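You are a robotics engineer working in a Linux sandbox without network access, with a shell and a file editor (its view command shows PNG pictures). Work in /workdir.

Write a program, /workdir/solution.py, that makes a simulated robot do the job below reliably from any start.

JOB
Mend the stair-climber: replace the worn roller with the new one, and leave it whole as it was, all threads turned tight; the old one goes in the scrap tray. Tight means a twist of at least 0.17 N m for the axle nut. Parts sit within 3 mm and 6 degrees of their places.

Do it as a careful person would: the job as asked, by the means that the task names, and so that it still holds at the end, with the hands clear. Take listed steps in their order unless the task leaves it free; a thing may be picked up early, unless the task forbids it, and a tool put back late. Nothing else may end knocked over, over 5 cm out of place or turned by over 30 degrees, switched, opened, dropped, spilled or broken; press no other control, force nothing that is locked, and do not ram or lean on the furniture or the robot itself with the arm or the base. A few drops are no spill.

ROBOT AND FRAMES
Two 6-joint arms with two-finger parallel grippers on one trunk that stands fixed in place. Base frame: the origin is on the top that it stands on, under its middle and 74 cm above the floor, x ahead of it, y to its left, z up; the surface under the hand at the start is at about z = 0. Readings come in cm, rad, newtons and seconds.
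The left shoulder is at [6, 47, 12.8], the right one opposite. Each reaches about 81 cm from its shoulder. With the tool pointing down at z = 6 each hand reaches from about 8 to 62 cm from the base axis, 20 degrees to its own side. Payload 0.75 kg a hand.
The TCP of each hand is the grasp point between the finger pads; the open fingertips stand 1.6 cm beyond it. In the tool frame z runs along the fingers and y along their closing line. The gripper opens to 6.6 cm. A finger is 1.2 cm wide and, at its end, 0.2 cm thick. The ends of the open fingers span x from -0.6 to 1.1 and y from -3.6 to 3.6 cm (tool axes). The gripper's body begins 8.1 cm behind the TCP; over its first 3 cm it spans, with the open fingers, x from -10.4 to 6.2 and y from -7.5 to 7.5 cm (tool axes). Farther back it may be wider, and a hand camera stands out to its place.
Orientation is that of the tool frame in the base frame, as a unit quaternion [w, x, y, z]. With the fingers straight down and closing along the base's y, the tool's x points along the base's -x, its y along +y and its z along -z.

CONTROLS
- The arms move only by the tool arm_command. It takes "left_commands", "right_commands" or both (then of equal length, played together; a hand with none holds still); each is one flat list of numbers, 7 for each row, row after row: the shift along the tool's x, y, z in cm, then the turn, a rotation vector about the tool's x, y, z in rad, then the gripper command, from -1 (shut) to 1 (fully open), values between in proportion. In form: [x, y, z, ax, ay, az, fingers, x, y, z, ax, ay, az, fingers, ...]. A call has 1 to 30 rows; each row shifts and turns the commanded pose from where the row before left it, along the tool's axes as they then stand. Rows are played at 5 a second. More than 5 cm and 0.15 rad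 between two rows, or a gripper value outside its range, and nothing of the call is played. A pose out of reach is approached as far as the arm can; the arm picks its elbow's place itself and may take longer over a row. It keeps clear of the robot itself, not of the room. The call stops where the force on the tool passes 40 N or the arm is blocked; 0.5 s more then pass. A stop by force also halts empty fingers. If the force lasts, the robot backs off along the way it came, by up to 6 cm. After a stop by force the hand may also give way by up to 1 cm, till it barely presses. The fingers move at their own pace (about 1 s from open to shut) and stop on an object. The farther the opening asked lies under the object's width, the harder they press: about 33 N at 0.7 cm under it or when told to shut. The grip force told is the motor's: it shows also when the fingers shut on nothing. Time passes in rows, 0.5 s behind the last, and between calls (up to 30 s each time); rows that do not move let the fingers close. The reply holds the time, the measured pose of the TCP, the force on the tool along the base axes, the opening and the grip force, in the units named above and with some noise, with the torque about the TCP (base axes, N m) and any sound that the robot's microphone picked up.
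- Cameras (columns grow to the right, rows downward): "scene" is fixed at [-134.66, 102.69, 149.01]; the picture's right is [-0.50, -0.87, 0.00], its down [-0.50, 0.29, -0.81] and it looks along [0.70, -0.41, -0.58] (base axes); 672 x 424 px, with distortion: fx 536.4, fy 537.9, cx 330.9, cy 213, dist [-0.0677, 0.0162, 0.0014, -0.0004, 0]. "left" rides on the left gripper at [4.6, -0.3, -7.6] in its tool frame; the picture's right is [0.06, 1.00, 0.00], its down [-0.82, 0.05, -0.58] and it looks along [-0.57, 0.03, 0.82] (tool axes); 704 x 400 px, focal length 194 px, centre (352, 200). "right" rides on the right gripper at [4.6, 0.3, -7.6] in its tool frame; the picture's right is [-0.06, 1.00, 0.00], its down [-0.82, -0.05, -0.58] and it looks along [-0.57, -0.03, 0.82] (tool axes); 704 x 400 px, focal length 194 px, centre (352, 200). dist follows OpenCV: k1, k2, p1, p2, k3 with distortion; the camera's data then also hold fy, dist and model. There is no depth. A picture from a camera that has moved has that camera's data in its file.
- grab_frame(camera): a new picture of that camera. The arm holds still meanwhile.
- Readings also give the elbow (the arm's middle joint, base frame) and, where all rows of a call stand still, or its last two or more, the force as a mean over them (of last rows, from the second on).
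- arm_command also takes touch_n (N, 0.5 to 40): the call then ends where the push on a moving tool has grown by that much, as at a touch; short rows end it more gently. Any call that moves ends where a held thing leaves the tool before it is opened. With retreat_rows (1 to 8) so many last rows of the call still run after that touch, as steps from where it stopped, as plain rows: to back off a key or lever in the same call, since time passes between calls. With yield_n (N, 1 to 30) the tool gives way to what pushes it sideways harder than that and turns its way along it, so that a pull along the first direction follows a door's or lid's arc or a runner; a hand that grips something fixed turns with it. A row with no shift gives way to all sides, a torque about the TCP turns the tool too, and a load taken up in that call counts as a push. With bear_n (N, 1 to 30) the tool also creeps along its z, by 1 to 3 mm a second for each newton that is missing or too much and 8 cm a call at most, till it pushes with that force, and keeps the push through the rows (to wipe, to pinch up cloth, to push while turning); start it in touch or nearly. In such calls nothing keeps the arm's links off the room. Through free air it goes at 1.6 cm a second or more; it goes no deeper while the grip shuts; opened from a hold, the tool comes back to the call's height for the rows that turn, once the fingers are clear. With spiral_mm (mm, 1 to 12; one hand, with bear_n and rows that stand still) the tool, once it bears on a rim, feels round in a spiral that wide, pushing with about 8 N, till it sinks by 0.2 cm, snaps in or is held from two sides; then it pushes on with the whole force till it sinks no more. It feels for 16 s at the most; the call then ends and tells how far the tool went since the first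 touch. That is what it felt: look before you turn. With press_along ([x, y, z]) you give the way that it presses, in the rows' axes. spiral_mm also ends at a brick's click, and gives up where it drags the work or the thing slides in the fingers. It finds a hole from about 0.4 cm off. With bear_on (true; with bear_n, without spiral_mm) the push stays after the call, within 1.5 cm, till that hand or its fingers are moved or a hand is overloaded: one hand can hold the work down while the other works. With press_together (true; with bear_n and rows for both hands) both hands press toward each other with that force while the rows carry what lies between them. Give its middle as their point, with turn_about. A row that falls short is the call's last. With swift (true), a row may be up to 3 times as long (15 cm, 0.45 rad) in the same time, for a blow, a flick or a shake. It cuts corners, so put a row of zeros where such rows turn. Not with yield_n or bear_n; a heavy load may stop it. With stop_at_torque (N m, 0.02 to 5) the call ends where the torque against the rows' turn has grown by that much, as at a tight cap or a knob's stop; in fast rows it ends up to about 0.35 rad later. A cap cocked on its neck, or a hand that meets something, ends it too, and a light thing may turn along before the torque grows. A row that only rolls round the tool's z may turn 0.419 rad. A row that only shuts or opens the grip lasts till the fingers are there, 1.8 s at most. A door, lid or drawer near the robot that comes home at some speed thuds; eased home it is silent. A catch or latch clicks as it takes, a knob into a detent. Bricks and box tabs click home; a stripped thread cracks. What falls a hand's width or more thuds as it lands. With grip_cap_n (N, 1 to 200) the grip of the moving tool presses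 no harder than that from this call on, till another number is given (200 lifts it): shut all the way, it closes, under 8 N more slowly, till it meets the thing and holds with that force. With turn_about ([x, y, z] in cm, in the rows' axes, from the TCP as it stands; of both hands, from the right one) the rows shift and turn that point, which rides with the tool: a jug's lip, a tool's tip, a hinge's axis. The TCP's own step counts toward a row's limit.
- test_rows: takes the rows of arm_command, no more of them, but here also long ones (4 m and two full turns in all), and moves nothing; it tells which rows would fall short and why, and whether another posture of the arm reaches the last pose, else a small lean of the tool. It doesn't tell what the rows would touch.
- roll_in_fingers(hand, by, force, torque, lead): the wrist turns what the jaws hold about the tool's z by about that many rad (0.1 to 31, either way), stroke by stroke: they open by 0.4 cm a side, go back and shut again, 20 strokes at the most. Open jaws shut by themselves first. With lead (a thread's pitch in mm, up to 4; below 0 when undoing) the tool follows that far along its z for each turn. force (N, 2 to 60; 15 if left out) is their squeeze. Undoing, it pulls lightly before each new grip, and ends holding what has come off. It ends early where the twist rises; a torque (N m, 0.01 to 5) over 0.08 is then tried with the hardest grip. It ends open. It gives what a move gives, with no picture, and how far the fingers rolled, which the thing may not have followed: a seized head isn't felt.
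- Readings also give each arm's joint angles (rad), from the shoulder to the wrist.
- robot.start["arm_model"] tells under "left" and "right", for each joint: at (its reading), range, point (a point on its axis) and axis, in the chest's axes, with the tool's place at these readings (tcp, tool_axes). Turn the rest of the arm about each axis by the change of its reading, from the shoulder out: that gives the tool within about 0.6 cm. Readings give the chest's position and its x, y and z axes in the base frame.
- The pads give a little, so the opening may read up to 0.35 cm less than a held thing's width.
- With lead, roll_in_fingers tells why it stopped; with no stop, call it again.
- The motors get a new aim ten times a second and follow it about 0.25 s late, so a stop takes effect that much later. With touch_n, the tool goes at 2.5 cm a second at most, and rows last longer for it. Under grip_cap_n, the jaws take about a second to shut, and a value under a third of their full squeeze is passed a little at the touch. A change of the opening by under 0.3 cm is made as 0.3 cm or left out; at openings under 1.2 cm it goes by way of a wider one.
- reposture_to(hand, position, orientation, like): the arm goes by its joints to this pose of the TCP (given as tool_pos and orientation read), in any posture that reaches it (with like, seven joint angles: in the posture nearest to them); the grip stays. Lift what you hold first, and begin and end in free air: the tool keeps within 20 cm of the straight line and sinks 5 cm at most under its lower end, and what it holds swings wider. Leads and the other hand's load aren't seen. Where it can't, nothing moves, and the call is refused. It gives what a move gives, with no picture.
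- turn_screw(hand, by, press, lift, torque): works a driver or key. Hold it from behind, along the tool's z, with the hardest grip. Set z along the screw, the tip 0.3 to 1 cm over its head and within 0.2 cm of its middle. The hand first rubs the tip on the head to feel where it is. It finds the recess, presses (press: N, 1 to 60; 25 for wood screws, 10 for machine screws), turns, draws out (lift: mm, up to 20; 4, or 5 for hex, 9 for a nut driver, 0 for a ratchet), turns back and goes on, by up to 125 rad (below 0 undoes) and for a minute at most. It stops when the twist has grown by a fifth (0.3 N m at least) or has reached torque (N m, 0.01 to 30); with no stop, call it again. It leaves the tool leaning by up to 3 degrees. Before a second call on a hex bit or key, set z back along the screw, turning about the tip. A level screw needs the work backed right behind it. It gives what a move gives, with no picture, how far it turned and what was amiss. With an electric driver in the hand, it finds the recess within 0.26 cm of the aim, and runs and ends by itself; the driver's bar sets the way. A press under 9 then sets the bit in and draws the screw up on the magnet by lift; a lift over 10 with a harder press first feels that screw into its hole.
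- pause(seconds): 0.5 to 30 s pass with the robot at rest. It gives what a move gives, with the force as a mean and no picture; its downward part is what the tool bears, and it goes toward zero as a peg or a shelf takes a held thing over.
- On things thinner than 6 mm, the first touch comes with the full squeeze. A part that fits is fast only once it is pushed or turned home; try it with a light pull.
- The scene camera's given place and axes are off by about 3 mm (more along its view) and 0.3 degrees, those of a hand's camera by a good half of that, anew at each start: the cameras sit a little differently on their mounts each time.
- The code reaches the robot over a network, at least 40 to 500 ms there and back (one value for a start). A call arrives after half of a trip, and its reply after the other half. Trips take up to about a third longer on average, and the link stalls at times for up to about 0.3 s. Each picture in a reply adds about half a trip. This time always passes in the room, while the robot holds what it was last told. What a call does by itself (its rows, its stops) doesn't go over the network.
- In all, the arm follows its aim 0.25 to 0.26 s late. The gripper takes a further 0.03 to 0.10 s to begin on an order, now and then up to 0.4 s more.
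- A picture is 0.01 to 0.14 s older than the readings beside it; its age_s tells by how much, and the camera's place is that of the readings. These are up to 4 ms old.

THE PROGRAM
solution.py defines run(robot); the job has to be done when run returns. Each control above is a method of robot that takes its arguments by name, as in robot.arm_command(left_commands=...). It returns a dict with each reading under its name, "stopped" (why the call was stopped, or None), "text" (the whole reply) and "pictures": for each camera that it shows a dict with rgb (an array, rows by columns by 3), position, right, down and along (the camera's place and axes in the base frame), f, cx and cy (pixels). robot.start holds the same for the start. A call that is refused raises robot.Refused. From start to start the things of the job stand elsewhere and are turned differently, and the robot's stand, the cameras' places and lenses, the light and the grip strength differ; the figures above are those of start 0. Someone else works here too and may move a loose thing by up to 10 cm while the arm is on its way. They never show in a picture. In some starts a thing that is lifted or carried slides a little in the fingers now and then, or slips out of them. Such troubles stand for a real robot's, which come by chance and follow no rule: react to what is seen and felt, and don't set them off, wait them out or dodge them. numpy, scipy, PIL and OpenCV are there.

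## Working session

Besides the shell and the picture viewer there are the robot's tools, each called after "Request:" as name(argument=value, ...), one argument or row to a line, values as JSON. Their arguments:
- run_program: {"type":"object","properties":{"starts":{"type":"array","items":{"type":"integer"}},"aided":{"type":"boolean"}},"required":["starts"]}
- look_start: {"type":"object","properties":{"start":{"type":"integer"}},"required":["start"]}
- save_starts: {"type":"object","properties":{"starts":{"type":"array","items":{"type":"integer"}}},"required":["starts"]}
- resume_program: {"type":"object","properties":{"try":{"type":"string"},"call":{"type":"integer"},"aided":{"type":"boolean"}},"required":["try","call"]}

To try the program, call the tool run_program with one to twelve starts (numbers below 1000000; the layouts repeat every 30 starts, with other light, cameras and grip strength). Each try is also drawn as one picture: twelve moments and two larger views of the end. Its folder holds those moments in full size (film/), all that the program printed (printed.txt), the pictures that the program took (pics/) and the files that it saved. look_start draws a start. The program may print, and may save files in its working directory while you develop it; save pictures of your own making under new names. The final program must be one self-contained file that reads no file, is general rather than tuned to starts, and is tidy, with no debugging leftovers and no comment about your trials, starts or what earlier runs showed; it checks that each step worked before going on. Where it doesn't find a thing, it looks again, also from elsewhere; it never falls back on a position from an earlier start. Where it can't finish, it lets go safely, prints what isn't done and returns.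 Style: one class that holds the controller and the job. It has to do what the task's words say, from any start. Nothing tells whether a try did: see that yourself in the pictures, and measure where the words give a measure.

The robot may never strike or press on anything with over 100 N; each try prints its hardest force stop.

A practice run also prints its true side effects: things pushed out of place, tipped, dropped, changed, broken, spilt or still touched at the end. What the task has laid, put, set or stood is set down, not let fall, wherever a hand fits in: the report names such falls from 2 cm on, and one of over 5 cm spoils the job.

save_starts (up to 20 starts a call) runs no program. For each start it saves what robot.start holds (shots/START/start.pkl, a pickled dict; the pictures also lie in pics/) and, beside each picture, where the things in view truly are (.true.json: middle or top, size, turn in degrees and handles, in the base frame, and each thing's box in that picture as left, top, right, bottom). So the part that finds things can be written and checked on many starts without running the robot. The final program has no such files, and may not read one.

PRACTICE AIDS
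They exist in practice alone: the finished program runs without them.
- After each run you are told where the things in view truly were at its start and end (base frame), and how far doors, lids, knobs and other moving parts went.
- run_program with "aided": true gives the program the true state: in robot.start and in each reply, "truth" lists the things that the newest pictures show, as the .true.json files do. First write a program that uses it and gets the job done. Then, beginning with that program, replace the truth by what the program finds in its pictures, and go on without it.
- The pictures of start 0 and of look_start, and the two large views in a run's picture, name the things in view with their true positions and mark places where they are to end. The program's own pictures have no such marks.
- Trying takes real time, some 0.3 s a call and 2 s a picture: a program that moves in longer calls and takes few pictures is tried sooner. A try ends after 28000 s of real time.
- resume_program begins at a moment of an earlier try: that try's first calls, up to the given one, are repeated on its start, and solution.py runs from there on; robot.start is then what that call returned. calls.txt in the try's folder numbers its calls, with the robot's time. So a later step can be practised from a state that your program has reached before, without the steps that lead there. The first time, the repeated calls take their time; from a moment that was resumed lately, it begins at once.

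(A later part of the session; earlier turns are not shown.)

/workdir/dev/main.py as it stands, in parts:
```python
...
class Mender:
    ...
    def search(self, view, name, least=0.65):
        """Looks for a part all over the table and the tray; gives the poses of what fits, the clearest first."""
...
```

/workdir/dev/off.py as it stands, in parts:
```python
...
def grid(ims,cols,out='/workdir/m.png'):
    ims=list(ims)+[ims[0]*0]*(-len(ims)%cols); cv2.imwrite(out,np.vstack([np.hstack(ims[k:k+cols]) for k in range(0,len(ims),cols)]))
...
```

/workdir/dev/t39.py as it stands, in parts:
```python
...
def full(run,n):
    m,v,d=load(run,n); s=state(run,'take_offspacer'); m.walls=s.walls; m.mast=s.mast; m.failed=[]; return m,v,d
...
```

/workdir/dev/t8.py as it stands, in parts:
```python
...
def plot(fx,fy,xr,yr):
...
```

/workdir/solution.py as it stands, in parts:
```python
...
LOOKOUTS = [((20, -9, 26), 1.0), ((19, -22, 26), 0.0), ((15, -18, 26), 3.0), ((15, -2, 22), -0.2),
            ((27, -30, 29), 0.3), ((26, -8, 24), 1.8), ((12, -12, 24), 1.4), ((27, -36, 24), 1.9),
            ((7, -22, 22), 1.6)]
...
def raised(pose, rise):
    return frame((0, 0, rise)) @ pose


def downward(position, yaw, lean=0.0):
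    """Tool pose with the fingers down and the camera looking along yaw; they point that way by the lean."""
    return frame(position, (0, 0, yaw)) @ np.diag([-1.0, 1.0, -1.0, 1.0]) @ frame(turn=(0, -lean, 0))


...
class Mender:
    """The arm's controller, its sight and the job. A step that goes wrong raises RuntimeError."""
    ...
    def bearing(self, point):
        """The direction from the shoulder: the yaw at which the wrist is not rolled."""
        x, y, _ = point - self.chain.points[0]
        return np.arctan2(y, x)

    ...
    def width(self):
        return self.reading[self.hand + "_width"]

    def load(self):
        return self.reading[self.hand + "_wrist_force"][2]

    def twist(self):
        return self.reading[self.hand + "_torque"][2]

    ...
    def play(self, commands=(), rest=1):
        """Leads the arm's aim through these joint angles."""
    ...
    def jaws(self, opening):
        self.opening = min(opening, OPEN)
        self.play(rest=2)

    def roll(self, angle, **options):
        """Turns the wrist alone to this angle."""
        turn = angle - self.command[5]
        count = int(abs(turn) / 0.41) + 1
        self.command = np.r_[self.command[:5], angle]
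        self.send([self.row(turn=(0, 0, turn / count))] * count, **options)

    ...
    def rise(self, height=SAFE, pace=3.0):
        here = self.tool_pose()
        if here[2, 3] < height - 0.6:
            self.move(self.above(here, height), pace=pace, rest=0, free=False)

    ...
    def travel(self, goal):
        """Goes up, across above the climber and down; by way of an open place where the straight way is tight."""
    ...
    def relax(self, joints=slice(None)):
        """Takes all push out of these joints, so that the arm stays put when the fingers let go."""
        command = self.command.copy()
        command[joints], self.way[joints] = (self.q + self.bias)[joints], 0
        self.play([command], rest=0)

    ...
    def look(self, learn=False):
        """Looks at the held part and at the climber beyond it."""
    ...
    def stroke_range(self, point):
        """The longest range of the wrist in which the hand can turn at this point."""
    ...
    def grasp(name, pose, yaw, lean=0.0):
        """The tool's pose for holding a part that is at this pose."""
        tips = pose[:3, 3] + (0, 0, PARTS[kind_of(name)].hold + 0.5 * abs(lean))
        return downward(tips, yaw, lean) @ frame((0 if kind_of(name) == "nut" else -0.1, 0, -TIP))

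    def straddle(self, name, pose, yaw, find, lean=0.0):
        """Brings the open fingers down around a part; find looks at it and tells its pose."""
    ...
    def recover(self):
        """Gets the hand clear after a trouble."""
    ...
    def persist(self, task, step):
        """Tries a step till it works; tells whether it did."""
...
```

Request:
run_program(
  starts=[101,104,110],
)

```text
start 101: the program ran to its end; ended at 1231 s after 967 calls; force stops 0; side effects: none; picture: runs/034_start101/film.png
truly, at the start (base frame, cm): inner star plate middle [27.8, -10.0, 5.4], turned -90.0 degrees; trolley roller middle [31.7, -10.0, 4.7], turned -90.0 degrees; trolley roller middle [23.9, -5.5, 4.7], turned -90.0 degrees; roller middle [30.7, -41.8, 1.0], turned -164.0 degrees; outer star plate middle [27.8, -10.0, 7.5], turned -90.0 degrees; hub collar middle [26.5, -10.0, 8.7], turned -90.0 degrees; axle nut middle [31.7, -10.0, 8.0], turned -90.0 degrees; axle nut middle [23.9, -5.5, 8.0], turned -90.0 degrees; axle nut middle [23.9, -14.5, 8.0], turned -90.0 degrees; hub cap middle [26.5, -10.0, 10.2], turned -90.0 degrees; worn roller middle [23.9, -14.5, 4.7], turned -90.0 degrees; scrap top [21.6, 10.2, 0.4], turned -59.0 degrees; climber leaflet middle [50.1, -6.8, 13.3], turned -89.0 degrees; scrap tray middle [21.6, 10.2, 1.5], turned -59.0 degrees
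truly, at the end (base frame, cm): inner star plate middle [27.9, -10.0, 5.4], turned -88.0 degrees; trolley roller middle [31.7, -9.9, 4.7], turned -89.0 degrees; trolley roller middle [23.8, -5.7, 4.7], turned -88.0 degrees; brass spacer middle [23.8, -5.7, 6.2], turned -84.0 degrees; roller middle [24.1, -14.7, 4.7], turned -113.0 degrees; outer star plate middle [27.9, -10.0, 7.5], turned -88.0 degrees; hub collar middle [26.5, -10.0, 8.7], turned -90.0 degrees; axle nut middle [31.8, -9.9, 8.1], turned 180.0 degrees; axle nut middle [23.8, -5.6, 8.1], turned 177.0 degrees; axle nut middle [24.1, -14.6, 8.1], turned -170.0 degrees; hub cap middle [26.5, -10.0, 10.2], turned -32.0 degrees; worn roller middle [21.5, 9.8, 1.4], turned -77.0 degrees; scrap top [21.6, 10.2, 0.4], turned -59.0 degrees; climber leaflet middle [50.1, -6.8, 13.3], turned -89.0 degrees; scrap tray middle [21.6, 10.2, 1.5], turned -59.0 degrees
The stair-climber is mended.
nut0 air [-0.02  0.02 -0.05  0.03] free -0.08 peak over free 0.28
    -0.00:-0.09 -0.03:-0.04 -0.04:-0.22 -0.06:-0.36 -0.08:-0.25 -0.10:-0.25 -0.13:-0.23 -0.14:-0.27 -0.17:-0.20 -0.19:-0.18 -0.21:-0.14 -0.23:-0.14 -0.25:-0.13 -0.27:-0.18 -0.29:-0.21 -0.31:-0.09 -0.34:-0.07 -0.36:-0.19 -0.37:-0.16 -0.40:-0.04 -0.50:-0.07 -0.60:-0.06 -0.70:-0.03 -0.80:-0.08 -0.90:-0.05 -1.00:-0.08 -1.10:-0.07 -1.20:-0.07 -1.30:-0.08 -1.40:-0.12 -1.50:-0.08 -1.60:-0.09 -1.70:-0.02 -1.80:-0.08
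nut1 air [-0.07 -0.04  0.   -0.02] free 0.0 peak over free 0.37
    -0.01:-0.17 -0.01:-0.34 -0.03:-0.35 -0.06:-0.37 -0.08:-0.34 -0.10:-0.37 -0.11:-0.32 -0.14:-0.20 -0.16:-0.30 -0.18:-0.25 -0.20:-0.24 -0.22:-0.21 -0.24:-0.21 -0.26:-0.15 -0.29:-0.18 -0.31:-0.14 -0.33:-0.16 -0.35:-0.11 -0.37:-0.14 -0.39:-0.10 -0.50:-0.05 -0.60:-0.02 -0.69:-0.02 -0.79:-0.02 -0.89:-0.03 -0.99:0.01 -1.09:-0.01 -1.19:-0.04 -1.29:-0.01 -1.39:0.00 -1.50:-0.02 -1.59:-0.05 -1.70:0.02 -1.80:0.01
nut2 air [-0.03 -0.09 -0.04 -0.07] free -0.09 peak over free 0.28
    -0.01:-0.19 -0.02:-0.37 -0.04:-0.34 -0.06:-0.30 -0.08:-0.29 -0.09:-0.31 -0.13:-0.19 -0.14:-0.27 -0.16:-0.19 -0.18:-0.20 -0.21:-0.16 -0.23:-0.15 -0.25:-0.15 -0.27:-0.19 -0.29:-0.13 -0.31:-0.16 -0.33:-0.15 -0.36:-0.10 -0.37:-0.09 -0.40:-0.12 -0.50:-0.06 -0.60:-0.12 -0.70:-0.08 -0.80:-0.03 -0.90:-0.05 -1.00:-0.05 -1.09:-0.04 -1.20:-0.01 -1.29:-0.08 -1.40:-0.13 -1.50:-0.06 -1.60:-0.09 -1.70:-0.11 -1.80:-0.06

start 104: the program ran to its end; ended at 1521 s after 994 calls; force stops 0; side effects: none; picture: runs/034_start104/film.png
truly, at the start (base frame, cm): inner star plate middle [17.8, -5.0, 5.4], turned -90.0 degrees; trolley roller middle [21.7, -5.0, 4.7], turned -90.0 degrees; trolley roller middle [13.9, -0.5, 4.7], turned -90.0 degrees; roller middle [12.1, -23.2, 1.0], turned -15.0 degrees; outer star plate middle [17.8, -5.0, 7.5], turned -90.0 degrees; hub collar middle [16.5, -5.0, 8.7], turned -90.0 degrees; axle nut middle [21.7, -5.0, 8.0], turned -90.0 degrees; axle nut middle [13.9, -0.5, 8.0], turned -90.0 degrees; axle nut middle [13.9, -9.5, 8.0], turned -90.0 degrees; hub cap middle [16.5, -5.0, 10.2], turned -90.0 degrees; worn roller middle [13.9, -9.5, 4.7], turned -90.0 degrees; scrap top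 [20.3, 23.2, 0.4], turned -94.0 degrees; climber leaflet middle [46.6, -1.7, 13.3], turned -90.0 degrees; scrap tray middle [20.3, 23.2, 1.5], turned -94.0 degrees
truly, at the end (base frame, cm): inner star plate middle [17.8, -5.0, 5.4], turned -88.0 degrees; trolley roller middle [21.6, -4.9, 4.7], turned -90.0 degrees; trolley roller middle [13.7, -0.7, 4.7], turned -87.0 degrees; brass spacer middle [13.7, -0.7, 6.2], turned -84.0 degrees; roller middle [14.1, -9.7, 4.7], turned -28.0 degrees; outer star plate middle [17.8, -5.0, 7.5], turned -87.0 degrees; hub collar middle [16.5, -5.0, 8.7], turned -84.0 degrees; axle nut middle [21.7, -4.9, 8.1], turned -172.0 degrees; axle nut middle [13.7, -0.7, 8.1], turned 126.0 degrees; axle nut middle [14.1, -9.7, 8.1], turned -19.0 degrees; hub cap middle [16.5, -5.0, 10.2], turned -75.0 degrees; worn roller middle [20.0, 19.1, 1.4], turned -73.0 degrees; scrap top [20.3, 23.2, 0.4], turned -94.0 degrees; climber leaflet middle [46.6, -1.7, 13.3], turned -90.0 degrees; scrap tray middle [20.3, 23.2, 1.5], turned -94.0 degrees
The stair-climber is mended.
nut0 air [-0.06 -0.05 -0.04 -0.06] free -0.04 peak over free 0.26
    -0.01:-0.08 -0.02:-0.25 -0.04:-0.25 -0.06:-0.24 -0.08:-0.25 -0.10:-0.25 -0.12:-0.29 -0.14:-0.29 -0.16:-0.23 -0.18:-0.19 -0.20:-0.20 -0.22:-0.26 -0.24:-0.30 -0.25:-0.23 -0.29:-0.22 -0.30:-0.28 -0.32:-0.24 -0.34:-0.24 -0.36:-0.22 -0.38:-0.22 -0.48:-0.14 -0.59:-0.12 -0.69:-0.01 -0.79:0.01 -0.90:0.00 -1.00:-0.01 -1.09:-0.04 -1.20:-0.02 -1.30:-0.01 -1.39:-0.05 -1.50:-0.04 -1.60:-0.01 -1.69:-0.07 -1.79:-0.02
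nut1 air [ 0.    0.02 -0.01  0.  ] free -0.07 peak over free 0.25
    -0.01:-0.06 -0.02:-0.18 -0.04:-0.29 -0.06:-0.29 -0.08:-0.30 -0.10:-0.32 -0.12:-0.30 -0.14:-0.30 -0.16:-0.29 -0.18:-0.26 -0.20:-0.24 -0.22:-0.25 -0.24:-0.25 -0.26:-0.19 -0.28:-0.17 -0.31:-0.18 -0.33:-0.21 -0.35:-0.15 -0.37:-0.14 -0.38:-0.14 -0.49:-0.07 -0.59:-0.04 -0.69:-0.06 -0.80:-0.07 -0.89:-0.09 -0.99:-0.04 -1.10:-0.08 -1.19:-0.07 -1.29:-0.04 -1.39:-0.08 -1.50:-0.06 -1.59:-0.07 -1.70:-0.07 -1.79:-0.09
nut2 air [-0.03  0.01  0.01 -0.06] free -0.03 peak over free 0.3
    -0.01:-0.13 -0.03:-0.19 -0.05:-0.22 -0.06:-0.26 -0.08:-0.24 -0.10:-0.19 -0.13:-0.17 -0.15:-0.23 -0.16:-0.33 -0.18:-0.32 -0.20:-0.26 -0.21:-0.30 -0.24:-0.25 -0.25:-0.27 -0.29:-0.22 -0.31:-0.17 -0.32:-0.25 -0.35:-0.16 -0.37:-0.17 -0.39:-0.18 -0.49:-0.13 -0.60:-0.02 -0.70:0.02 -0.80:-0.03 -0.90:0.02 -1.00:-0.02 -1.10:-0.05 -1.20:-0.02 -1.30:-0.04 -1.39:-0.01 -1.50:-0.03 -1.60:-0.03 -1.70:-0.03 -1.80:-0.07

start 110: the program ran to its end; ended at 1336 s after 975 calls; force stops 0; side effects: none; picture: runs/034_start110/film.png
truly, at the start (base frame, cm): inner star plate middle [27.8, -10.0, 5.4], turned -90.0 degrees; trolley roller middle [31.7, -10.0, 4.7], turned -90.0 degrees; trolley roller middle [23.9, -5.5, 4.7], turned -90.0 degrees; roller middle [22.4, -26.9, 1.0], turned 108.0 degrees; outer star plate middle [27.8, -10.0, 7.5], turned -90.0 degrees; hub collar middle [26.5, -10.0, 8.7], turned -90.0 degrees; axle nut middle [31.7, -10.0, 8.0], turned -90.0 degrees; axle nut middle [23.9, -5.5, 8.0], turned -90.0 degrees; axle nut middle [23.9, -14.5, 8.0], turned -90.0 degrees; hub cap middle [26.5, -10.0, 10.2], turned -90.0 degrees; worn roller middle [23.9, -14.5, 4.7], turned -90.0 degrees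; scrap top [18.4, 14.1, 0.4], turned -97.0 degrees; scrap tray middle [18.4, 14.1, 1.5], turned -97.0 degrees; climber leaflet middle [53.7, 0.8, 13.3], turned -74.0 degrees
truly, at the end (base frame, cm): inner star plate middle [27.9, -10.0, 5.4], turned -89.0 degrees; trolley roller middle [31.8, -9.9, 4.7], turned -90.0 degrees; trolley roller middle [23.9, -5.6, 4.7], turned -93.0 degrees; brass spacer middle [23.9, -5.5, 6.2], turned -92.0 degrees; roller middle [24.1, -14.5, 4.7], turned 121.0 degrees; outer star plate middle [27.9, -10.0, 7.5], turned -89.0 degrees; hub collar middle [26.5, -10.0, 8.7], turned -89.0 degrees; axle nut middle [31.8, -9.9, 8.1], turned -171.0 degrees; axle nut middle [23.9, -5.6, 8.1], turned -178.0 degrees; axle nut middle [24.1, -14.6, 8.1], turned 140.0 degrees; hub cap middle [26.5, -10.0, 10.2], turned -90.0 degrees; worn roller middle [18.5, 11.8, 1.4], turned -74.0 degrees; scrap top [18.4, 14.1, 0.4], turned -97.0 degrees; scrap tray middle [18.4, 14.1, 1.5], turned -97.0 degrees; climber leaflet middle [53.7, 0.8, 13.3], turned -74.0 degrees
The stair-climber is mended.
nut0 air [-0.05 -0.02 -0.02 -0.04] free -0.06 peak over free 0.17
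    -0.01:-0.13 -0.03:-0.08 -0.04:-0.20 -0.06:-0.21 -0.08:-0.22 -0.11:-0.23 -0.12:-0.22 -0.15:-0.18 -0.16:-0.14 -0.19:-0.15 -0.21:-0.14 -0.23:-0.13 -0.26:-0.14 -0.28:-0.12 -0.30:-0.10 -0.31:-0.14 -0.33:-0.11 -0.35:-0.07 -0.37:-0.04 -0.39:-0.07 -0.50:-0.03 -0.60:-0.08 -0.70:-0.07 -0.80:-0.03 -0.90:-0.05 -1.00:-0.13 -1.10:-0.06 -1.20:-0.07 -1.30:-0.05 -1.40:-0.06 -1.50:-0.09 -1.60:-0.04 -1.70:-0.04 -1.80:-0.08
nut1 air [-0.01 -0.07 -0.06 -0.02] free -0.09 peak over free 0.28
    -0.01:-0.09 -0.02:-0.20 -0.04:-0.23 -0.06:-0.29 -0.08:-0.17 -0.11:-0.14 -0.12:-0.22 -0.14:-0.27 -0.16:-0.24 -0.18:-0.32 -0.20:-0.24 -0.21:-0.35 -0.24:-0.27 -0.25:-0.37 -0.27:-0.37 -0.30:-0.35 -0.32:-0.24 -0.33:-0.31 -0.36:-0.27 -0.38:-0.22 -0.48:-0.22 -0.58:-0.14 -0.69:-0.09 -0.79:-0.04 -0.89:-0.08 -1.00:-0.06 -1.10:-0.06 -1.19:-0.07 -1.30:-0.02 -1.40:-0.07 -1.49:-0.10 -1.60:-0.09 -1.70:-0.08 -1.79:-0.10
nut2 air [-0.04  0.   -0.04 -0.08] free -0.04 peak over free 0.35
    -0.01:-0.11 -0.03:-0.19 -0.03:-0.39 -0.05:-0.34 -0.08:-0.27 -0.10:-0.24 -0.12:-0.36 -0.14:-0.25 -0.15:-0.29 -0.18:-0.20 -0.20:-0.20 -0.22:-0.19 -0.24:-0.16 -0.26:-0.20 -0.29:-0.14 -0.31:-0.21 -0.32:-0.25 -0.34:-0.08 -0.37:-0.11 -0.39:-0.15 -0.49:-0.03 -0.60:-0.03 -0.69:-0.05 -0.79:-0.03 -0.90:-0.03 -0.99:-0.12 -1.10:-0.01 -1.19:-0.07 -1.30:-0.10 -1.40:-0.01 -1.50:-0.02 -1.59:-0.10 -1.70:-0.04 -1.79:-0.08
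```

```bash
cd /workdir && cp dev/main_v14.py solution.py; ls dev | head -100; grep -il "crack\|strip" runs/*/printed.txt runs/*/log.txt runs/*/calls.txt 2>/dev/null | head; ls runs | sed 's/_start.*//' | uniq -c | tr '\n' ' '
```

```text
__pycache__
base.py
cases_collar.pkl
cases_spacer.pkl
drop.py
drop2.py
e1.py
e10.py
e2.py
e3.py
e4.py
e5.py
e6.py
e7.py
e8.py
e9.py
ex.py
exp1.py
fitstat.py
geo.py
gripstat.py
kin.py
layouts.pkl
main.py
main_v1.py
main_v10.py
main_v11.py
main_v12.py
main_v13.py
main_v14.py
main_v2.py
main_v3.py
main_v4.py
main_v5.py
main_v6.py
main_v7.py
main_v8.py
main_v9.py
main_v9b.py
main_v9c.py
measure_tail.py
mkdrop.py
mkres.py
mkres2.py
mont.py
off.py
plot.py
seatstat.py
t1.pkl
t1.py
t10.py
t11.py
t12.py
t13.py
t14.py
t15.py
t16.py
t17.py
t18.py
t19.py
t2.py
t20.py
t21.py
t22.py
t23.py
t24.py
t25.py
t26.py
t27.py
t28.py
t29.py
t3.py
t30.py
t31.py
t32.py
t33.py
t34.py
t35.py
t36.py
t37.py
t38.py
t39.py
t4.py
t40.py
t41.py
t42.py
t43.py
t44.py
t45.py
t5.py
t6.py
t7.py
t8.py
t9.py
twist.py
vis.py
wrap.py
      1 003       1 004       4 005       2 006       1 007       3 008       2 009       3 010       1 011       1 012       1 013       1 014       1 015      12 016       4 017       4 018       6 019       1 020      12 021       6 022      12 023       4 024      12 025      12 026      12 027       1 028       1 029      12 030       1 031      12 032      12 033       3 034 
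```

```bash
cd /workdir && ls runs/030_start65; grep -n "roll<screw_on" runs/030_start65/raw.txt | awk '{for(i=1;i<=NF;i++){if($i=="j6")a=$(i+1); if($i=="Tz")t=$(i+1)}; printf "%s %s:%s\n",$1,a,t}' | tr '\n' ' '
```

```text
calls.txt
film
film.png
log.txt
pics
printed.txt
raw.txt
solution.py
state_put_oncap.pkl
state_put_oncollar.pkl
state_put_onnut0.pkl
state_put_onnut1.pkl
state_put_onnut2.pkl
state_put_onplate.pkl
state_put_onroller.pkl
state_put_onspacer.pkl
state_survey.pkl
state_take_offcap.pkl
state_take_offcollar.pkl
state_take_offnut0.pkl
state_take_offnut1.pkl
state_take_offnut2.pkl
state_take_offplate.pkl
state_take_offspacer.pkl
state_take_offworn.pkl
v
590:[531] 0.13:0.07 637:[576] -2.01:0.05 638:[577] -1.76:0.02 639:[578] -1.51:0.02 640:[579] -1.26:0.01 641:[580] -1.01:0.07 642:[581] -0.77:0.06 643:[582] -0.51:0.05 644:[583] -0.26:0.07 645:[584] -0.01:0.01 650:[589] -2.51:0.07 651:[590] -2.26:0.07 652:[591] -2.01:0.05 653:[592] -1.77:0.09 654:[593] -1.53:0.19 655:[594] -1.44:0.31 656:[595] -1.37:0.32 657:[596] -1.29:0.41 717:[648] 2.83:0.04 744:[673] -0.51:0.05 745:[674] -0.27:0.03 746:[675] -0.01:0.1 747:[676] 0.23:0.07 748:[677] 0.49:0.06 749:[678] 0.74:0.05 750:[679] 0.99:0.03 751:[680] 1.24:0.07 752:[681] 1.48:-0.02 753:[682] 1.74:0.01 754:[683] 1.98:0.05 755:[684] 2.22:0.18 756:[685] 2.31:0.2 757:[686] 2.38:0.29 758:[687] 2.46:0.36 800:[722] 2.83:0.07 826:[747] -0.51:0.02 827:[748] -0.27:0.03 828:[749] -0.02:0.07 829:[750] 0.24:0.04 830:[751] 0.49:0.03 831:[752] 0.74:0.02 832:[753] 0.99:0.03 833:[754] 1.24:0.02 834:[755] 1.49:0.05 835:[756] 1.74:0.04 836:[757] 1.99:0.05 837:[758] 2.23:0.08 838:[759] 2.48:0.16 839:[760] 2.55:0.23 840:[761] 2.63:0.29 845:[766] -2.70:0.35 
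```

```bash
cd /workdir && cat dev/twist.py; python - <<'EOF'
import glob,re,numpy as np
# all tightening sequences in harness runs
rows=[]
for f in sorted(glob.glob('runs/03[02]_start*/raw.txt')):
    seq=[];seqs=[]
    for l in open(f):
        if 'roll<screw_on' in l or 'roll<stroke<screw_on' in l or 'relax<screw_on' in l:
            m=re.search(r'j6 (\S+) lag \[(.*?)\].*Tz (\S+)',l)
            kind='relax' if 'relax<' in l else 'stroke' if 'stroke' in l else 'step'
            seq.append((kind,float(m[1]),int(m[2].split()[-1]),float(m[3])))
            if kind=='relax' and len(seq)>6 and seq[-2][0]=='step' and seq[-2][3]>0.2:
                seqs.append(seq);seq=[]
    for s in seqs:
        st=[x for x in s if x[0]=='step']
        print(f.split('/')[1][-3:],' '.join(f'{a:.2f}:{lag}:{t:.2f}' for _,a,lag,t in st[-8:]))
EOF
```

```text
import sys,re,glob
for d in sorted(glob.glob(f'runs/{sys.argv[1]}_*')):
    L=[l for l in open(d+'/raw.txt') if ' fit ' not in l]
    for i,l in enumerate(L):
        if re.search(r' relax<(screw_on|tighten)',l):
            out=[]
            for k in L[max(i-9,0):i]:
                if ' roll<' not in k: continue
                m=re.search(r'j6 (\S+) lag \[(.*?)\].*Tz (\S+) w (\S+)',k)
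                if float(m[4])>3: out.append('|'); continue
                out.append(f'{m[1]}:{m[3]}/{m[2].split()[-1]}')
            print(d[-8:],l.split()[0],' '.join(out[-7:]), 'w',m[4])
t65 -2.51:10:0.07 -2.26:13:0.07 -2.01:12:0.05 -1.77:16:0.09 -1.53:27:0.19 -1.44:22:0.31 -1.37:30:0.32 -1.29:33:0.41
t65 1.24:14:0.07 1.48:17:-0.02 1.74:12:0.01 1.98:19:0.05 2.22:27:0.18 2.31:23:0.20 2.38:25:0.29 2.46:35:0.36
t65 1.49:11:0.05 1.74:13:0.04 1.99:15:0.05 2.23:16:0.08 2.48:18:0.16 2.55:27:0.23 2.63:31:0.29 -2.70:34:0.35
t66 1.99:12:0.06 2.24:8:-0.01 2.48:21:0.13 2.73:22:0.16 -2.70:26:0.31 -2.62:29:0.27 -2.53:22:0.22 -2.46:29:0.37
t66 0.99:11:0.02 1.24:13:0.05 1.49:8:-0.01 1.73:16:0.08 1.99:9:0.04 2.24:12:0.04 2.49:15:0.13 2.72:27:0.33
t66 2.25:3:-0.01 2.48:16:0.09 2.73:17:0.13 -2.53:29:0.31 -2.44:24:0.26 -2.37:32:0.33 -2.28:23:0.32 -2.21:33:0.50
t67 1.99:10:0.05 2.24:11:0.09 2.49:13:0.02 2.74:14:0.08 -2.53:28:0.29 -2.45:25:0.31 -2.36:20:0.34 -2.29:28:0.37
t67 1.49:13:0.05 1.74:14:0.01 1.99:14:0.03 2.23:18:0.04 2.48:17:0.11 2.72:31:0.27 -2.70:31:0.31 -2.62:31:0.37
t67 1.99:14:0.02 2.24:15:0.06 2.48:17:0.05 2.73:21:0.14 -2.70:30:0.26 -2.62:28:0.31 -2.54:31:0.30 -2.46:34:0.42
t68 -0.76:14:0.04 -0.52:15:0.04 -0.26:12:0.05 -0.02:20:0.10 0.22:30:0.22 0.30:27:0.26 0.38:28:0.30 -2.71:39:0.42
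t68 1.31:19:0.08 1.56:19:0.04 1.81:17:0.01 2.06:19:-0.02 2.32:14:0.05 2.55:27:0.23 2.63:30:0.24 -2.70:35:0.38
t68 1.22:25:0.06 1.48:23:0.07 1.73:22:0.04 1.97:28:0.06 2.22:27:0.08 2.47:33:0.15 2.71:41:0.35 -2.72:47:0.42
t69 1.24:8:-0.01 1.49:14:0.05 1.74:9:0.04 1.99:15:0.05 2.24:12:0.07 2.49:11:0.09 2.73:24:0.23 -2.69:25:0.36
t69 1.24:14:0.05 1.49:15:0.05 1.74:8:0.02 1.99:11:0.02 2.24:12:0.05 2.48:19:0.10 2.72:33:0.30 -2.70:30:0.34
t69 1.49:9:0.08 1.74:12:0.08 1.99:8:0.08 2.24:12:0.04 2.48:20:0.12 2.73:20:0.19 -2.70:28:0.28 -2.62:35:0.40
t70 1.23:20:0.05 1.48:18:0.04 1.73:15:0.02 1.98:17:0.04 2.23:15:0.06 2.48:16:0.07 2.73:25:0.14 -2.55:48:0.47
t70 -2.32:68:0.21 -2.24:66:0.32 -2.16:73:0.33 -2.08:72:0.35 -2.00:69:0.35 -1.92:69:0.27 -1.84:66:0.20 -1.77:78:0.38
t70 1.43:69:0.06 1.68:66:0.07 1.93:72:0.06 2.18:72:0.10 2.42:75:0.10 2.67:83:0.22 -2.76:88:0.31 -2.68:91:0.37
t71 1.24:6:0.04 1.49:6:0.04 1.74:8:0.05 2.00:2:0.06 2.25:5:0.03 2.49:7:0.11 2.73:19:0.19 -2.69:22:0.36
t71 1.49:6:0.02 1.74:10:0.02 1.99:9:0.04 2.25:3:0.00 2.48:16:0.18 2.57:13:0.18 2.65:14:0.21 -2.69:24:0.42
t71 1.49:10:0.07 1.74:13:0.12 1.99:9:0.02 2.24:13:0.05 2.48:16:0.15 2.57:13:0.20 2.64:16:0.24 -2.70:28:0.40
t72 1.00:3:0.09 1.25:3:0.05 1.50:2:0.05 1.74:9:0.02 2.00:3:0.01 2.25:3:0.02 2.49:11:0.12 2.73:19:0.35
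t72 1.50:1:0.01 1.74:9:0.07 1.99:6:0.04 2.25:2:0.01 2.48:18:0.13 2.57:13:0.16 2.64:19:0.19 -2.70:25:0.38
t72 1.49:13:0.06 1.73:16:0.02 1.99:11:0.04 2.24:11:0.05 2.48:22:0.18 2.56:20:0.21 2.63:26:0.29 -2.70:30:0.41
t73 1.23:15:0.08 1.49:9:0.08 1.74:13:0.04 1.99:12:0.07 2.24:12:0.10 2.48:16:0.16 2.73:20:0.15 -2.54:36:0.37
t73 1.74:8:0.02 1.98:16:0.08 2.24:11:0.06 2.50:2:0.05 2.73:19:0.20 -2.69:18:0.27 -2.61:25:0.31 -2.54:29:0.41
t73 0.74:10:0.03 0.98:15:-0.01 1.24:12:-0.04 1.48:16:0.03 1.74:11:0.00 1.99:12:0.00 2.23:19:0.12 2.47:30:0.36
t74 2.25:1:-0.02 2.50:2:0.04 2.73:17:0.23 -2.69:23:0.30 -2.60:7:0.17 -2.53:16:0.25 -2.45:20:0.31 -2.37:24:0.43
t74 2.00:4:0.02 2.24:11:0.07 2.48:17:0.12 2.72:26:0.29 -2.69:20:0.31 -2.61:23:0.28 -2.53:17:0.29 -2.46:28:0.40
t74 0.99:9:0.05 1.24:8:-0.01 1.49:7:0.05 1.74:8:0.02 2.00:5:0.01 2.24:9:0.05 2.49:11:0.22 2.56:24:0.34
t75 1.49:6:0.00 1.74:7:0.09 1.99:13:0.09 2.24:12:0.11 2.48:23:0.24 2.56:25:0.25 2.63:29:0.33 -2.70:28:0.36
t75 1.74:6:-0.01 1.99:11:-0.02 2.24:13:0.02 2.49:10:0.01 2.73:16:0.10 -2.53:29:0.29 -2.45:29:0.32 -2.37:30:0.39
t75 1.24:14:0.06 1.49:6:0.06 1.74:12:0.08 1.98:15:0.07 2.24:9:0.06 2.48:22:0.12 2.72:29:0.30 -2.70:35:0.41
t76 1.50:3:0.06 1.74:6:0.06 1.99:10:0.05 2.24:7:0.04 2.48:15:0.10 2.73:21:0.32 -2.70:27:0.32 -2.62:30:0.36
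t76 1.24:6:0.08 1.49:8:0.04 1.74:8:0.08 1.99:8:0.08 2.24:7:0.05 2.48:15:0.14 2.73:22:0.27 -2.70:27:0.38
t76 1.74:9:0.01 1.99:11:0.06 2.24:10:0.06 2.49:10:0.09 2.73:15:0.22 -2.69:16:0.32 -2.61:18:0.31 -2.53:21:0.42
t77 1.24:11:0.00 1.49:12:0.03 1.74:12:0.00 1.99:9:0.03 2.24:9:0.02 2.49:10:0.07 2.72:29:0.27 -2.70:30:0.38
t77 1.25:4:0.06 1.49:13:0.06 1.74:15:0.05 1.99:10:0.01 2.23:18:0.13 2.47:27:0.29 2.55:29:0.32 2.63:30:0.40
t77 1.49:11:0.06 1.74:10:0.01 1.98:15:0.06 2.23:16:0.05 2.48:22:0.14 2.55:25:0.22 2.63:28:0.28 -2.70:34:0.32
t80 1.74:13:0.04 1.98:17:-0.02 2.24:14:0.02 2.49:13:0.06 2.73:21:0.17 -2.70:25:0.29 -2.62:31:0.30 -2.54:35:0.34
t80 1.24:11:0.00 1.49:15:0.04 1.73:16:0.03 1.99:11:0.01 2.24:13:0.03 2.49:13:0.10 2.72:28:0.25 -2.71:35:0.36
t80 1.49:11:0.02 1.73:17:0.02 1.98:17:-0.02 2.23:18:0.04 2.48:23:0.07 2.71:36:0.28 -2.70:35:0.26 -2.63:35:0.35
t81 1.24:11:0.09 1.48:16:0.12 1.74:12:0.07 1.98:17:0.09 2.23:18:0.07 2.47:29:0.21 2.55:25:0.28 2.63:28:0.37
t81 1.23:16:0.04 1.48:16:0.06 1.74:12:0.01 1.99:12:0.00 2.24:9:0.04 2.48:22:0.17 2.56:25:0.21 2.64:21:0.33
t81 1.24:11:0.06 1.49:14:0.05 1.74:12:0.07 1.99:12:0.07 2.24:12:0.13 2.48:23:0.26 2.55:28:0.32 2.63:33:0.37
t82 1.99:10:0.10 2.24:7:0.06 2.49:11:0.05 2.74:12:0.13 -2.69:19:0.30 -2.61:19:0.29 -2.53:22:0.27 -2.46:27:0.36
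t82 1.74:6:0.08 1.99:9:0.03 2.25:4:-0.03 2.49:8:0.05 2.73:22:0.26 -2.69:17:0.17 -2.61:19:0.24 -2.53:22:0.35
t82 1.49:8:0.07 1.74:13:0.07 1.99:9:0.01 2.24:9:0.04 2.48:18:0.08 2.73:19:0.21 -2.70:28:0.33 -2.62:27:0.35
t83 1.74:10:0.01 1.99:12:0.09 2.24:9:0.07 2.48:18:0.22 2.56:20:0.27 2.63:26:0.31 -2.69:22:0.33 -2.62:31:0.41
t83 1.74:12:0.01 1.99:7:0.00 2.24:11:0.01 2.49:14:0.02 2.73:20:0.19 -2.69:23:0.28 -2.62:27:0.29 -2.54:26:0.36
t83 1.50:4:0.02 1.74:6:0.08 1.99:7:0.05 2.25:4:-0.02 2.49:7:0.11 2.73:21:0.26 -2.69:20:0.32 -2.62:30:0.40
t84 1.23:16:0.05 1.48:15:0.05 1.74:12:0.04 1.99:9:0.04 2.25:4:0.00 2.49:11:0.03 2.72:25:0.19 -2.70:29:0.39
t84 1.24:15:0.06 1.49:9:0.05 1.73:16:0.06 1.98:17:0.05 2.23:19:0.08 2.48:20:0.10 2.72:27:0.22 -2.70:31:0.34
t85 1.50:-4:0.06 1.75:-4:0.05 2.01:-11:0.02 2.26:-6:0.03 2.50:-4:0.06 2.75:-2:0.17 -2.68:7:0.26 -2.60:9:0.36
t85 1.26:-7:0.03 1.51:-5:0.05 1.76:-6:0.04 2.01:-7:0.09 2.26:-7:0.10 2.49:9:0.26 2.57:11:0.30 2.65:7:0.38
t85 2.00:-5:0.05 2.25:-4:0.05 2.51:-6:0.10 2.75:3:0.23 -2.68:6:0.34 -2.59:4:0.26 -2.51:2:0.22 -2.44:13:0.39
t86 2.24:5:0.03 2.49:11:0.07 2.73:20:0.21 -2.69:21:0.24 -2.61:16:0.19 -2.53:22:0.27 -2.45:24:0.32 -2.38:31:0.38
t86 1.24:14:0.05 1.49:5:0.03 1.74:12:0.09 2.00:5:0.04 2.24:12:0.08 2.48:15:0.05 2.73:19:0.15 -2.53:28:0.34
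t86 1.82:10:0.06 2.07:8:0.07 2.32:5:-0.01 2.57:14:0.13 2.81:22:0.21 -2.69:20:0.28 -2.61:21:0.30 -2.54:31:0.37
t87 1.24:11:0.05 1.49:9:0.06 1.74:8:0.01 1.98:16:0.00 2.24:15:0.05 2.49:12:0.07 2.73:19:0.13 -2.54:38:0.43
t87 1.73:17:0.01 1.98:22:0.03 2.23:20:0.05 2.48:20:0.08 2.73:22:0.14 -2.70:28:0.21 -2.62:33:0.24 -2.54:33:0.34
t87 1.48:22:0.06 1.73:24:0.03 1.98:23:0.05 2.23:19:0.02 2.47:27:0.15 2.56:23:0.21 2.63:26:0.21 -2.70:35:0.37
t88 2.24:14:0.09 2.49:15:0.14 2.72:33:0.33 -2.69:16:0.21 -2.61:21:0.26 -2.54:29:0.29 -2.46:25:0.35 -2.38:28:0.39
t88 1.99:15:0.04 2.24:13:-0.01 2.48:16:0.03 2.73:22:0.20 -2.69:20:0.28 -2.61:19:0.23 -2.53:23:0.27 -2.46:27:0.32
t88 0.99:14:0.06 1.24:14:0.04 1.49:13:0.04 1.74:10:0.07 1.98:18:0.08 2.23:15:0.08 2.47:29:0.31 2.55:28:0.35
```

```bash
cd /workdir && cat > dev/measure_tail2.py <<'EOF'


# ======================= twist experiment (not part of the final program)
import pickle as _pk
def run(robot):
    m = Mender(robot)
    m.persist("survey", m.survey)
    m.persist("gauge", m.gauge_fingers)
    out = {}
    def sweep(tag, step, n, until=None):
        log = []
        for k in range(n):
            m.roll(m.command[5] + step)
            a = m.twist()
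            m.play(rest=3)
            heard = re.findall("heard:.*", m.reading["text"])
            log.append((m.q[5], m.command[5] - m.q[5], a, m.twist(), m.width()))
            if heard:
                print("HEARD", tag, k, heard)
            if until and until(log):
                break
        out[tag] = np.array(log)
        _pk.dump(out, open("twist.pkl", "wb"))
    for name in ("nut0", "nut1", "nut2"):
        try:
            seat = m.site @ m.seat(name)
            def find(_, learn):
                m.look(learn)
                return raised(m.site @ m.seat(name), 0.15)
            low, high = m.stroke_range(m.grasp(name, seat, 0)[:3, 3])
            m.straddle(name, raised(seat, 0.15), m.bearing(seat[:3, 3]) - np.clip(0, low, high), find)
            m.relax()
            m.jaws(3.4)
            m.roll((low + high) / 2)
            m.jaws(0)
            sweep(name + " undo", -0.04, 25)
            if name == "nut0":
                sweep(name + " do", 0.04, 25)
                sweep(name + " undo2", -0.04, 25)
                sweep(name + " do2", 0.04, 25)
            elif name == "nut1":
                sweep(name + " do", 0.04, 32)
                sweep(name + " undo2", -0.04, 32)
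                sweep(name + " do2", 0.04, 25)
            else:
                sweep(name + " do", 0.04, 55)
                sweep(name + " undo2", -0.04, 55)
            m.relax()
            m.jaws(3.6)
            m.rise(13, pace=1.0)
        except Exception as e:
            print(name, "measure failed", repr(e))
            m.recover()
    m.travel(downward(*LOOKOUTS[1]))
EOF
cat dev/main_v14.py dev/measure_tail2.py > solution.py && python -m py_compile solution.py && echo ok
```

```text
ok
```

Request:
run_program(
  starts=[101,110,102],
)

```text
start 101: the program ran to its end; ended at 798 s after 786 calls; force stops 0; side effects: none; picture: runs/035_start101/film.png
truly, at the start (base frame, cm): inner star plate middle [27.8, -10.0, 5.4], turned -90.0 degrees; trolley roller middle [31.7, -10.0, 4.7], turned -90.0 degrees; trolley roller middle [23.9, -5.5, 4.7], turned -90.0 degrees; roller middle [30.7, -41.8, 1.0], turned -164.0 degrees; outer star plate middle [27.8, -10.0, 7.5], turned -90.0 degrees; hub collar middle [26.5, -10.0, 8.7], turned -90.0 degrees; axle nut middle [31.7, -10.0, 8.0], turned -90.0 degrees; axle nut middle [23.9, -5.5, 8.0], turned -90.0 degrees; axle nut middle [23.9, -14.5, 8.0], turned -90.0 degrees; hub cap middle [26.5, -10.0, 10.2], turned -90.0 degrees; worn roller middle [23.9, -14.5, 4.7], turned -90.0 degrees; scrap top [21.6, 10.2, 0.4], turned -59.0 degrees; climber leaflet middle [50.1, -6.8, 13.3], turned -89.0 degrees; scrap tray middle [21.6, 10.2, 1.5], turned -59.0 degrees
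truly, at the end (base frame, cm): inner star plate middle [27.8, -10.0, 5.4], turned -92.0 degrees; trolley roller middle [31.7, -10.1, 4.7], turned -92.0 degrees; trolley roller middle [24.0, -5.4, 4.7], turned -92.0 degrees; roller middle [30.7, -41.8, 1.0], turned -164.0 degrees; outer star plate middle [27.8, -10.0, 7.5], turned -92.0 degrees; hub collar middle [26.5, -10.0, 8.7], turned -93.0 degrees; axle nut middle [31.7, -10.1, 8.0], turned -89.0 degrees; axle nut middle [24.0, -5.3, 8.0], turned -99.0 degrees; axle nut middle [23.7, -14.3, 8.1], turned -1.0 degrees; hub cap middle [26.5, -10.0, 10.2], turned -90.0 degrees; worn roller middle [23.7, -14.4, 4.7], turned -92.0 degrees; scrap top [21.6, 10.2, 0.4], turned -59.0 degrees; climber leaflet middle [50.1, -6.8, 13.3], turned -89.0 degrees; scrap tray middle [21.6, 10.2, 1.5], turned -59.0 degrees

start 110: the program ran to its end; ended at 875 s after 789 calls; force stops 0; side effects: none; picture: runs/035_start110/film.png
truly, at the start (base frame, cm): inner star plate middle [27.8, -10.0, 5.4], turned -90.0 degrees; trolley roller middle [31.7, -10.0, 4.7], turned -90.0 degrees; trolley roller middle [23.9, -5.5, 4.7], turned -90.0 degrees; roller middle [22.4, -26.9, 1.0], turned 108.0 degrees; outer star plate middle [27.8, -10.0, 7.5], turned -90.0 degrees; hub collar middle [26.5, -10.0, 8.7], turned -90.0 degrees; axle nut middle [31.7, -10.0, 8.0], turned -90.0 degrees; axle nut middle [23.9, -5.5, 8.0], turned -90.0 degrees; axle nut middle [23.9, -14.5, 8.0], turned -90.0 degrees; hub cap middle [26.5, -10.0, 10.2], turned -90.0 degrees; worn roller middle [23.9, -14.5, 4.7], turned -90.0 degrees; scrap top [18.4, 14.1, 0.4], turned -97.0 degrees; scrap tray middle [18.4,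 14.1, 1.5], turned -97.0 degrees; climber leaflet middle [53.7, 0.8, 13.3], turned -74.0 degrees
truly, at the end (base frame, cm): inner star plate middle [27.8, -10.0, 5.4], turned -92.0 degrees; trolley roller middle [31.7, -10.1, 4.7], turned -92.0 degrees; trolley roller middle [24.0, -5.3, 4.7], turned -92.0 degrees; roller middle [22.4, -26.9, 1.0], turned 108.0 degrees; outer star plate middle [27.8, -10.0, 7.5], turned -92.0 degrees; hub collar middle [26.5, -10.0, 8.7], turned -92.0 degrees; axle nut middle [31.7, -10.1, 8.0], turned -88.0 degrees; axle nut middle [24.1, -5.3, 8.0], turned -98.0 degrees; axle nut middle [23.7, -14.3, 8.1], turned 1.0 degrees; hub cap middle [26.5, -10.0, 10.2], turned -90.0 degrees; worn roller middle [23.7, -14.3, 4.7], turned -92.0 degrees; scrap top [18.4, 14.1, 0.4], turned -97.0 degrees; scrap tray middle [18.4, 14.1, 1.5], turned -97.0 degrees; climber leaflet middle [53.7, 0.8, 13.3], turned -74.0 degrees

start 102: the program ran to its end; ended at 805 s after 782 calls; force stops 0; side effects: none; picture: runs/035_start102/film.png
truly, at the start (base frame, cm): inner star plate middle [17.8, -10.0, 5.4], turned -90.0 degrees; trolley roller middle [21.7, -10.0, 4.7], turned -90.0 degrees; brass spacer middle [21.7, -10.0, 6.2], turned -90.0 degrees; trolley roller middle [13.9, -5.5, 4.7], turned -90.0 degrees; roller middle [23.5, -24.9, 1.0], turned -69.0 degrees; outer star plate middle [17.8, -10.0, 7.5], turned -90.0 degrees; hub collar middle [16.5, -10.0, 8.7], turned -90.0 degrees; axle nut middle [21.7, -10.0, 8.0], turned -90.0 degrees; axle nut middle [13.9, -5.5, 8.0], turned -90.0 degrees; axle nut middle [13.9, -14.5, 8.0], turned -90.0 degrees; hub cap middle [16.5, -10.0, 10.2], turned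 -90.0 degrees; worn roller middle [13.9, -14.5, 4.7], turned -90.0 degrees; scrap top [14.1, 16.8, 0.4], turned -59.0 degrees; climber leaflet middle [45.5, -3.4, 13.3], turned -94.0 degrees
truly, at the end (base frame, cm): inner star plate middle [17.8, -10.0, 5.4], turned -92.0 degrees; trolley roller middle [21.7, -10.1, 4.7], turned -92.0 degrees; trolley roller middle [14.0, -5.3, 4.7], turned -92.0 degrees; roller middle [23.5, -24.9, 1.0], turned -69.0 degrees; outer star plate middle [17.8, -10.0, 7.5], turned -92.0 degrees; hub collar middle [16.5, -10.0, 8.7], turned -92.0 degrees; axle nut middle [21.7, -10.1, 8.0], turned -91.0 degrees; axle nut middle [14.0, -5.3, 8.0], turned -89.0 degrees; axle nut middle [13.7, -14.3, 8.1], turned -6.0 degrees; hub cap middle [16.5, -10.0, 10.2], turned -90.0 degrees; worn roller middle [13.7, -14.3, 4.7], turned -92.0 degrees; scrap top [14.1, 16.8, 0.4], turned -59.0 degrees; climber leaflet middle [45.5, -3.4, 13.3], turned -94.0 degrees; scrap tray middle [14.1, 16.8, 1.5], turned -59.0 degrees
```

```bash
cd /workdir && cp dev/main_v14.py solution.py && python - <<'EOF'
import pickle, numpy as np
import matplotlib; matplotlib.use('Agg')
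import matplotlib.pyplot as plt
fig,ax=plt.subplots(3,3,figsize=(16,11))
for i,s in enumerate((101,110,102)):
    d=pickle.load(open(f'runs/035_start{s}/twist.pkl','rb'))
    for k,v in d.items():
        j=int(k[3]); q0=d[k[:4]+' undo'][0,0]+0.04
        l,=ax[i,j].plot(v[:,0]-q0,v[:,2],'.-',label=k[5:],lw=0.7)
        ax[i,j].plot(v[:,0]-q0,v[:,3],'x',color=l.get_color(),ms=4)
        ax[i,j].grid(True); ax[i,j].set_title(f'{s} nut{j}')
    ax[i,0].legend()
plt.tight_layout(); plt.savefig('/tmp/tw.png',dpi=90)
EOF
```

```text
Traceback (most recent call last):
  File "<stdin>", line 2, in <module>
ModuleNotFoundError: No module named 'matplotlib'
```

```bash
cd /workdir && cat > dev/twplot.py <<'EOF'
import pickle, sys, numpy as np, cv2
run, starts = sys.argv[1], sys.argv[2:]
W,H=520,360
img=np.full((H*len(starts),W*3,3),255,'u1')
cols={'undo':(200,0,0),'do':(0,0,220),'undo2':(200,160,0),'do2':(0,150,0)}
for i,s in enumerate(starts):
    d=pickle.load(open(f'runs/{run}_start{s}/twist.pkl','rb'))
    for j in range(3):
        P=lambda a,t:(int(W*j+(a+1.2)/2.6*W),int(H*i+H/2-t/0.7*H/2))
        for a in np.arange(-1,1.3,0.2): cv2.line(img,P(a,-.68),P(a,.68),(225,)*3 if abs(a)>.01 else (120,)*3)
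        for t in np.arange(-.6,.61,.1):
            cv2.line(img,P(-1.15,t),P(1.35,t),(225,)*3 if abs(t)>.01 else (120,)*3); cv2.putText(img,f'{t:.1f}',P(-1.19,t),0,0.35,(0,0,0))
        cv2.putText(img,f'{s} nut{j}',P(-.9,.6),0,0.5,(0,0,0))
        for k,v in d.items():
            if int(k[3])!=j: continue
            q0=d[k[:4]+' undo'][0,0]+0.04
            cv2.polylines(img,[np.array([P(a-q0,t) for a,t in v[:,[0,2]]])],False,cols[k[5:]],1,cv2.LINE_AA)
            for a,t in v[:,[0,3]]: cv2.circle(img,P(a-q0,t),2,cols[k[5:]],-1)
cv2.imwrite('/tmp/tw.png',img)
EOF
python dev/twplot.py 035 101 110 102
```

```text
(no output)
```

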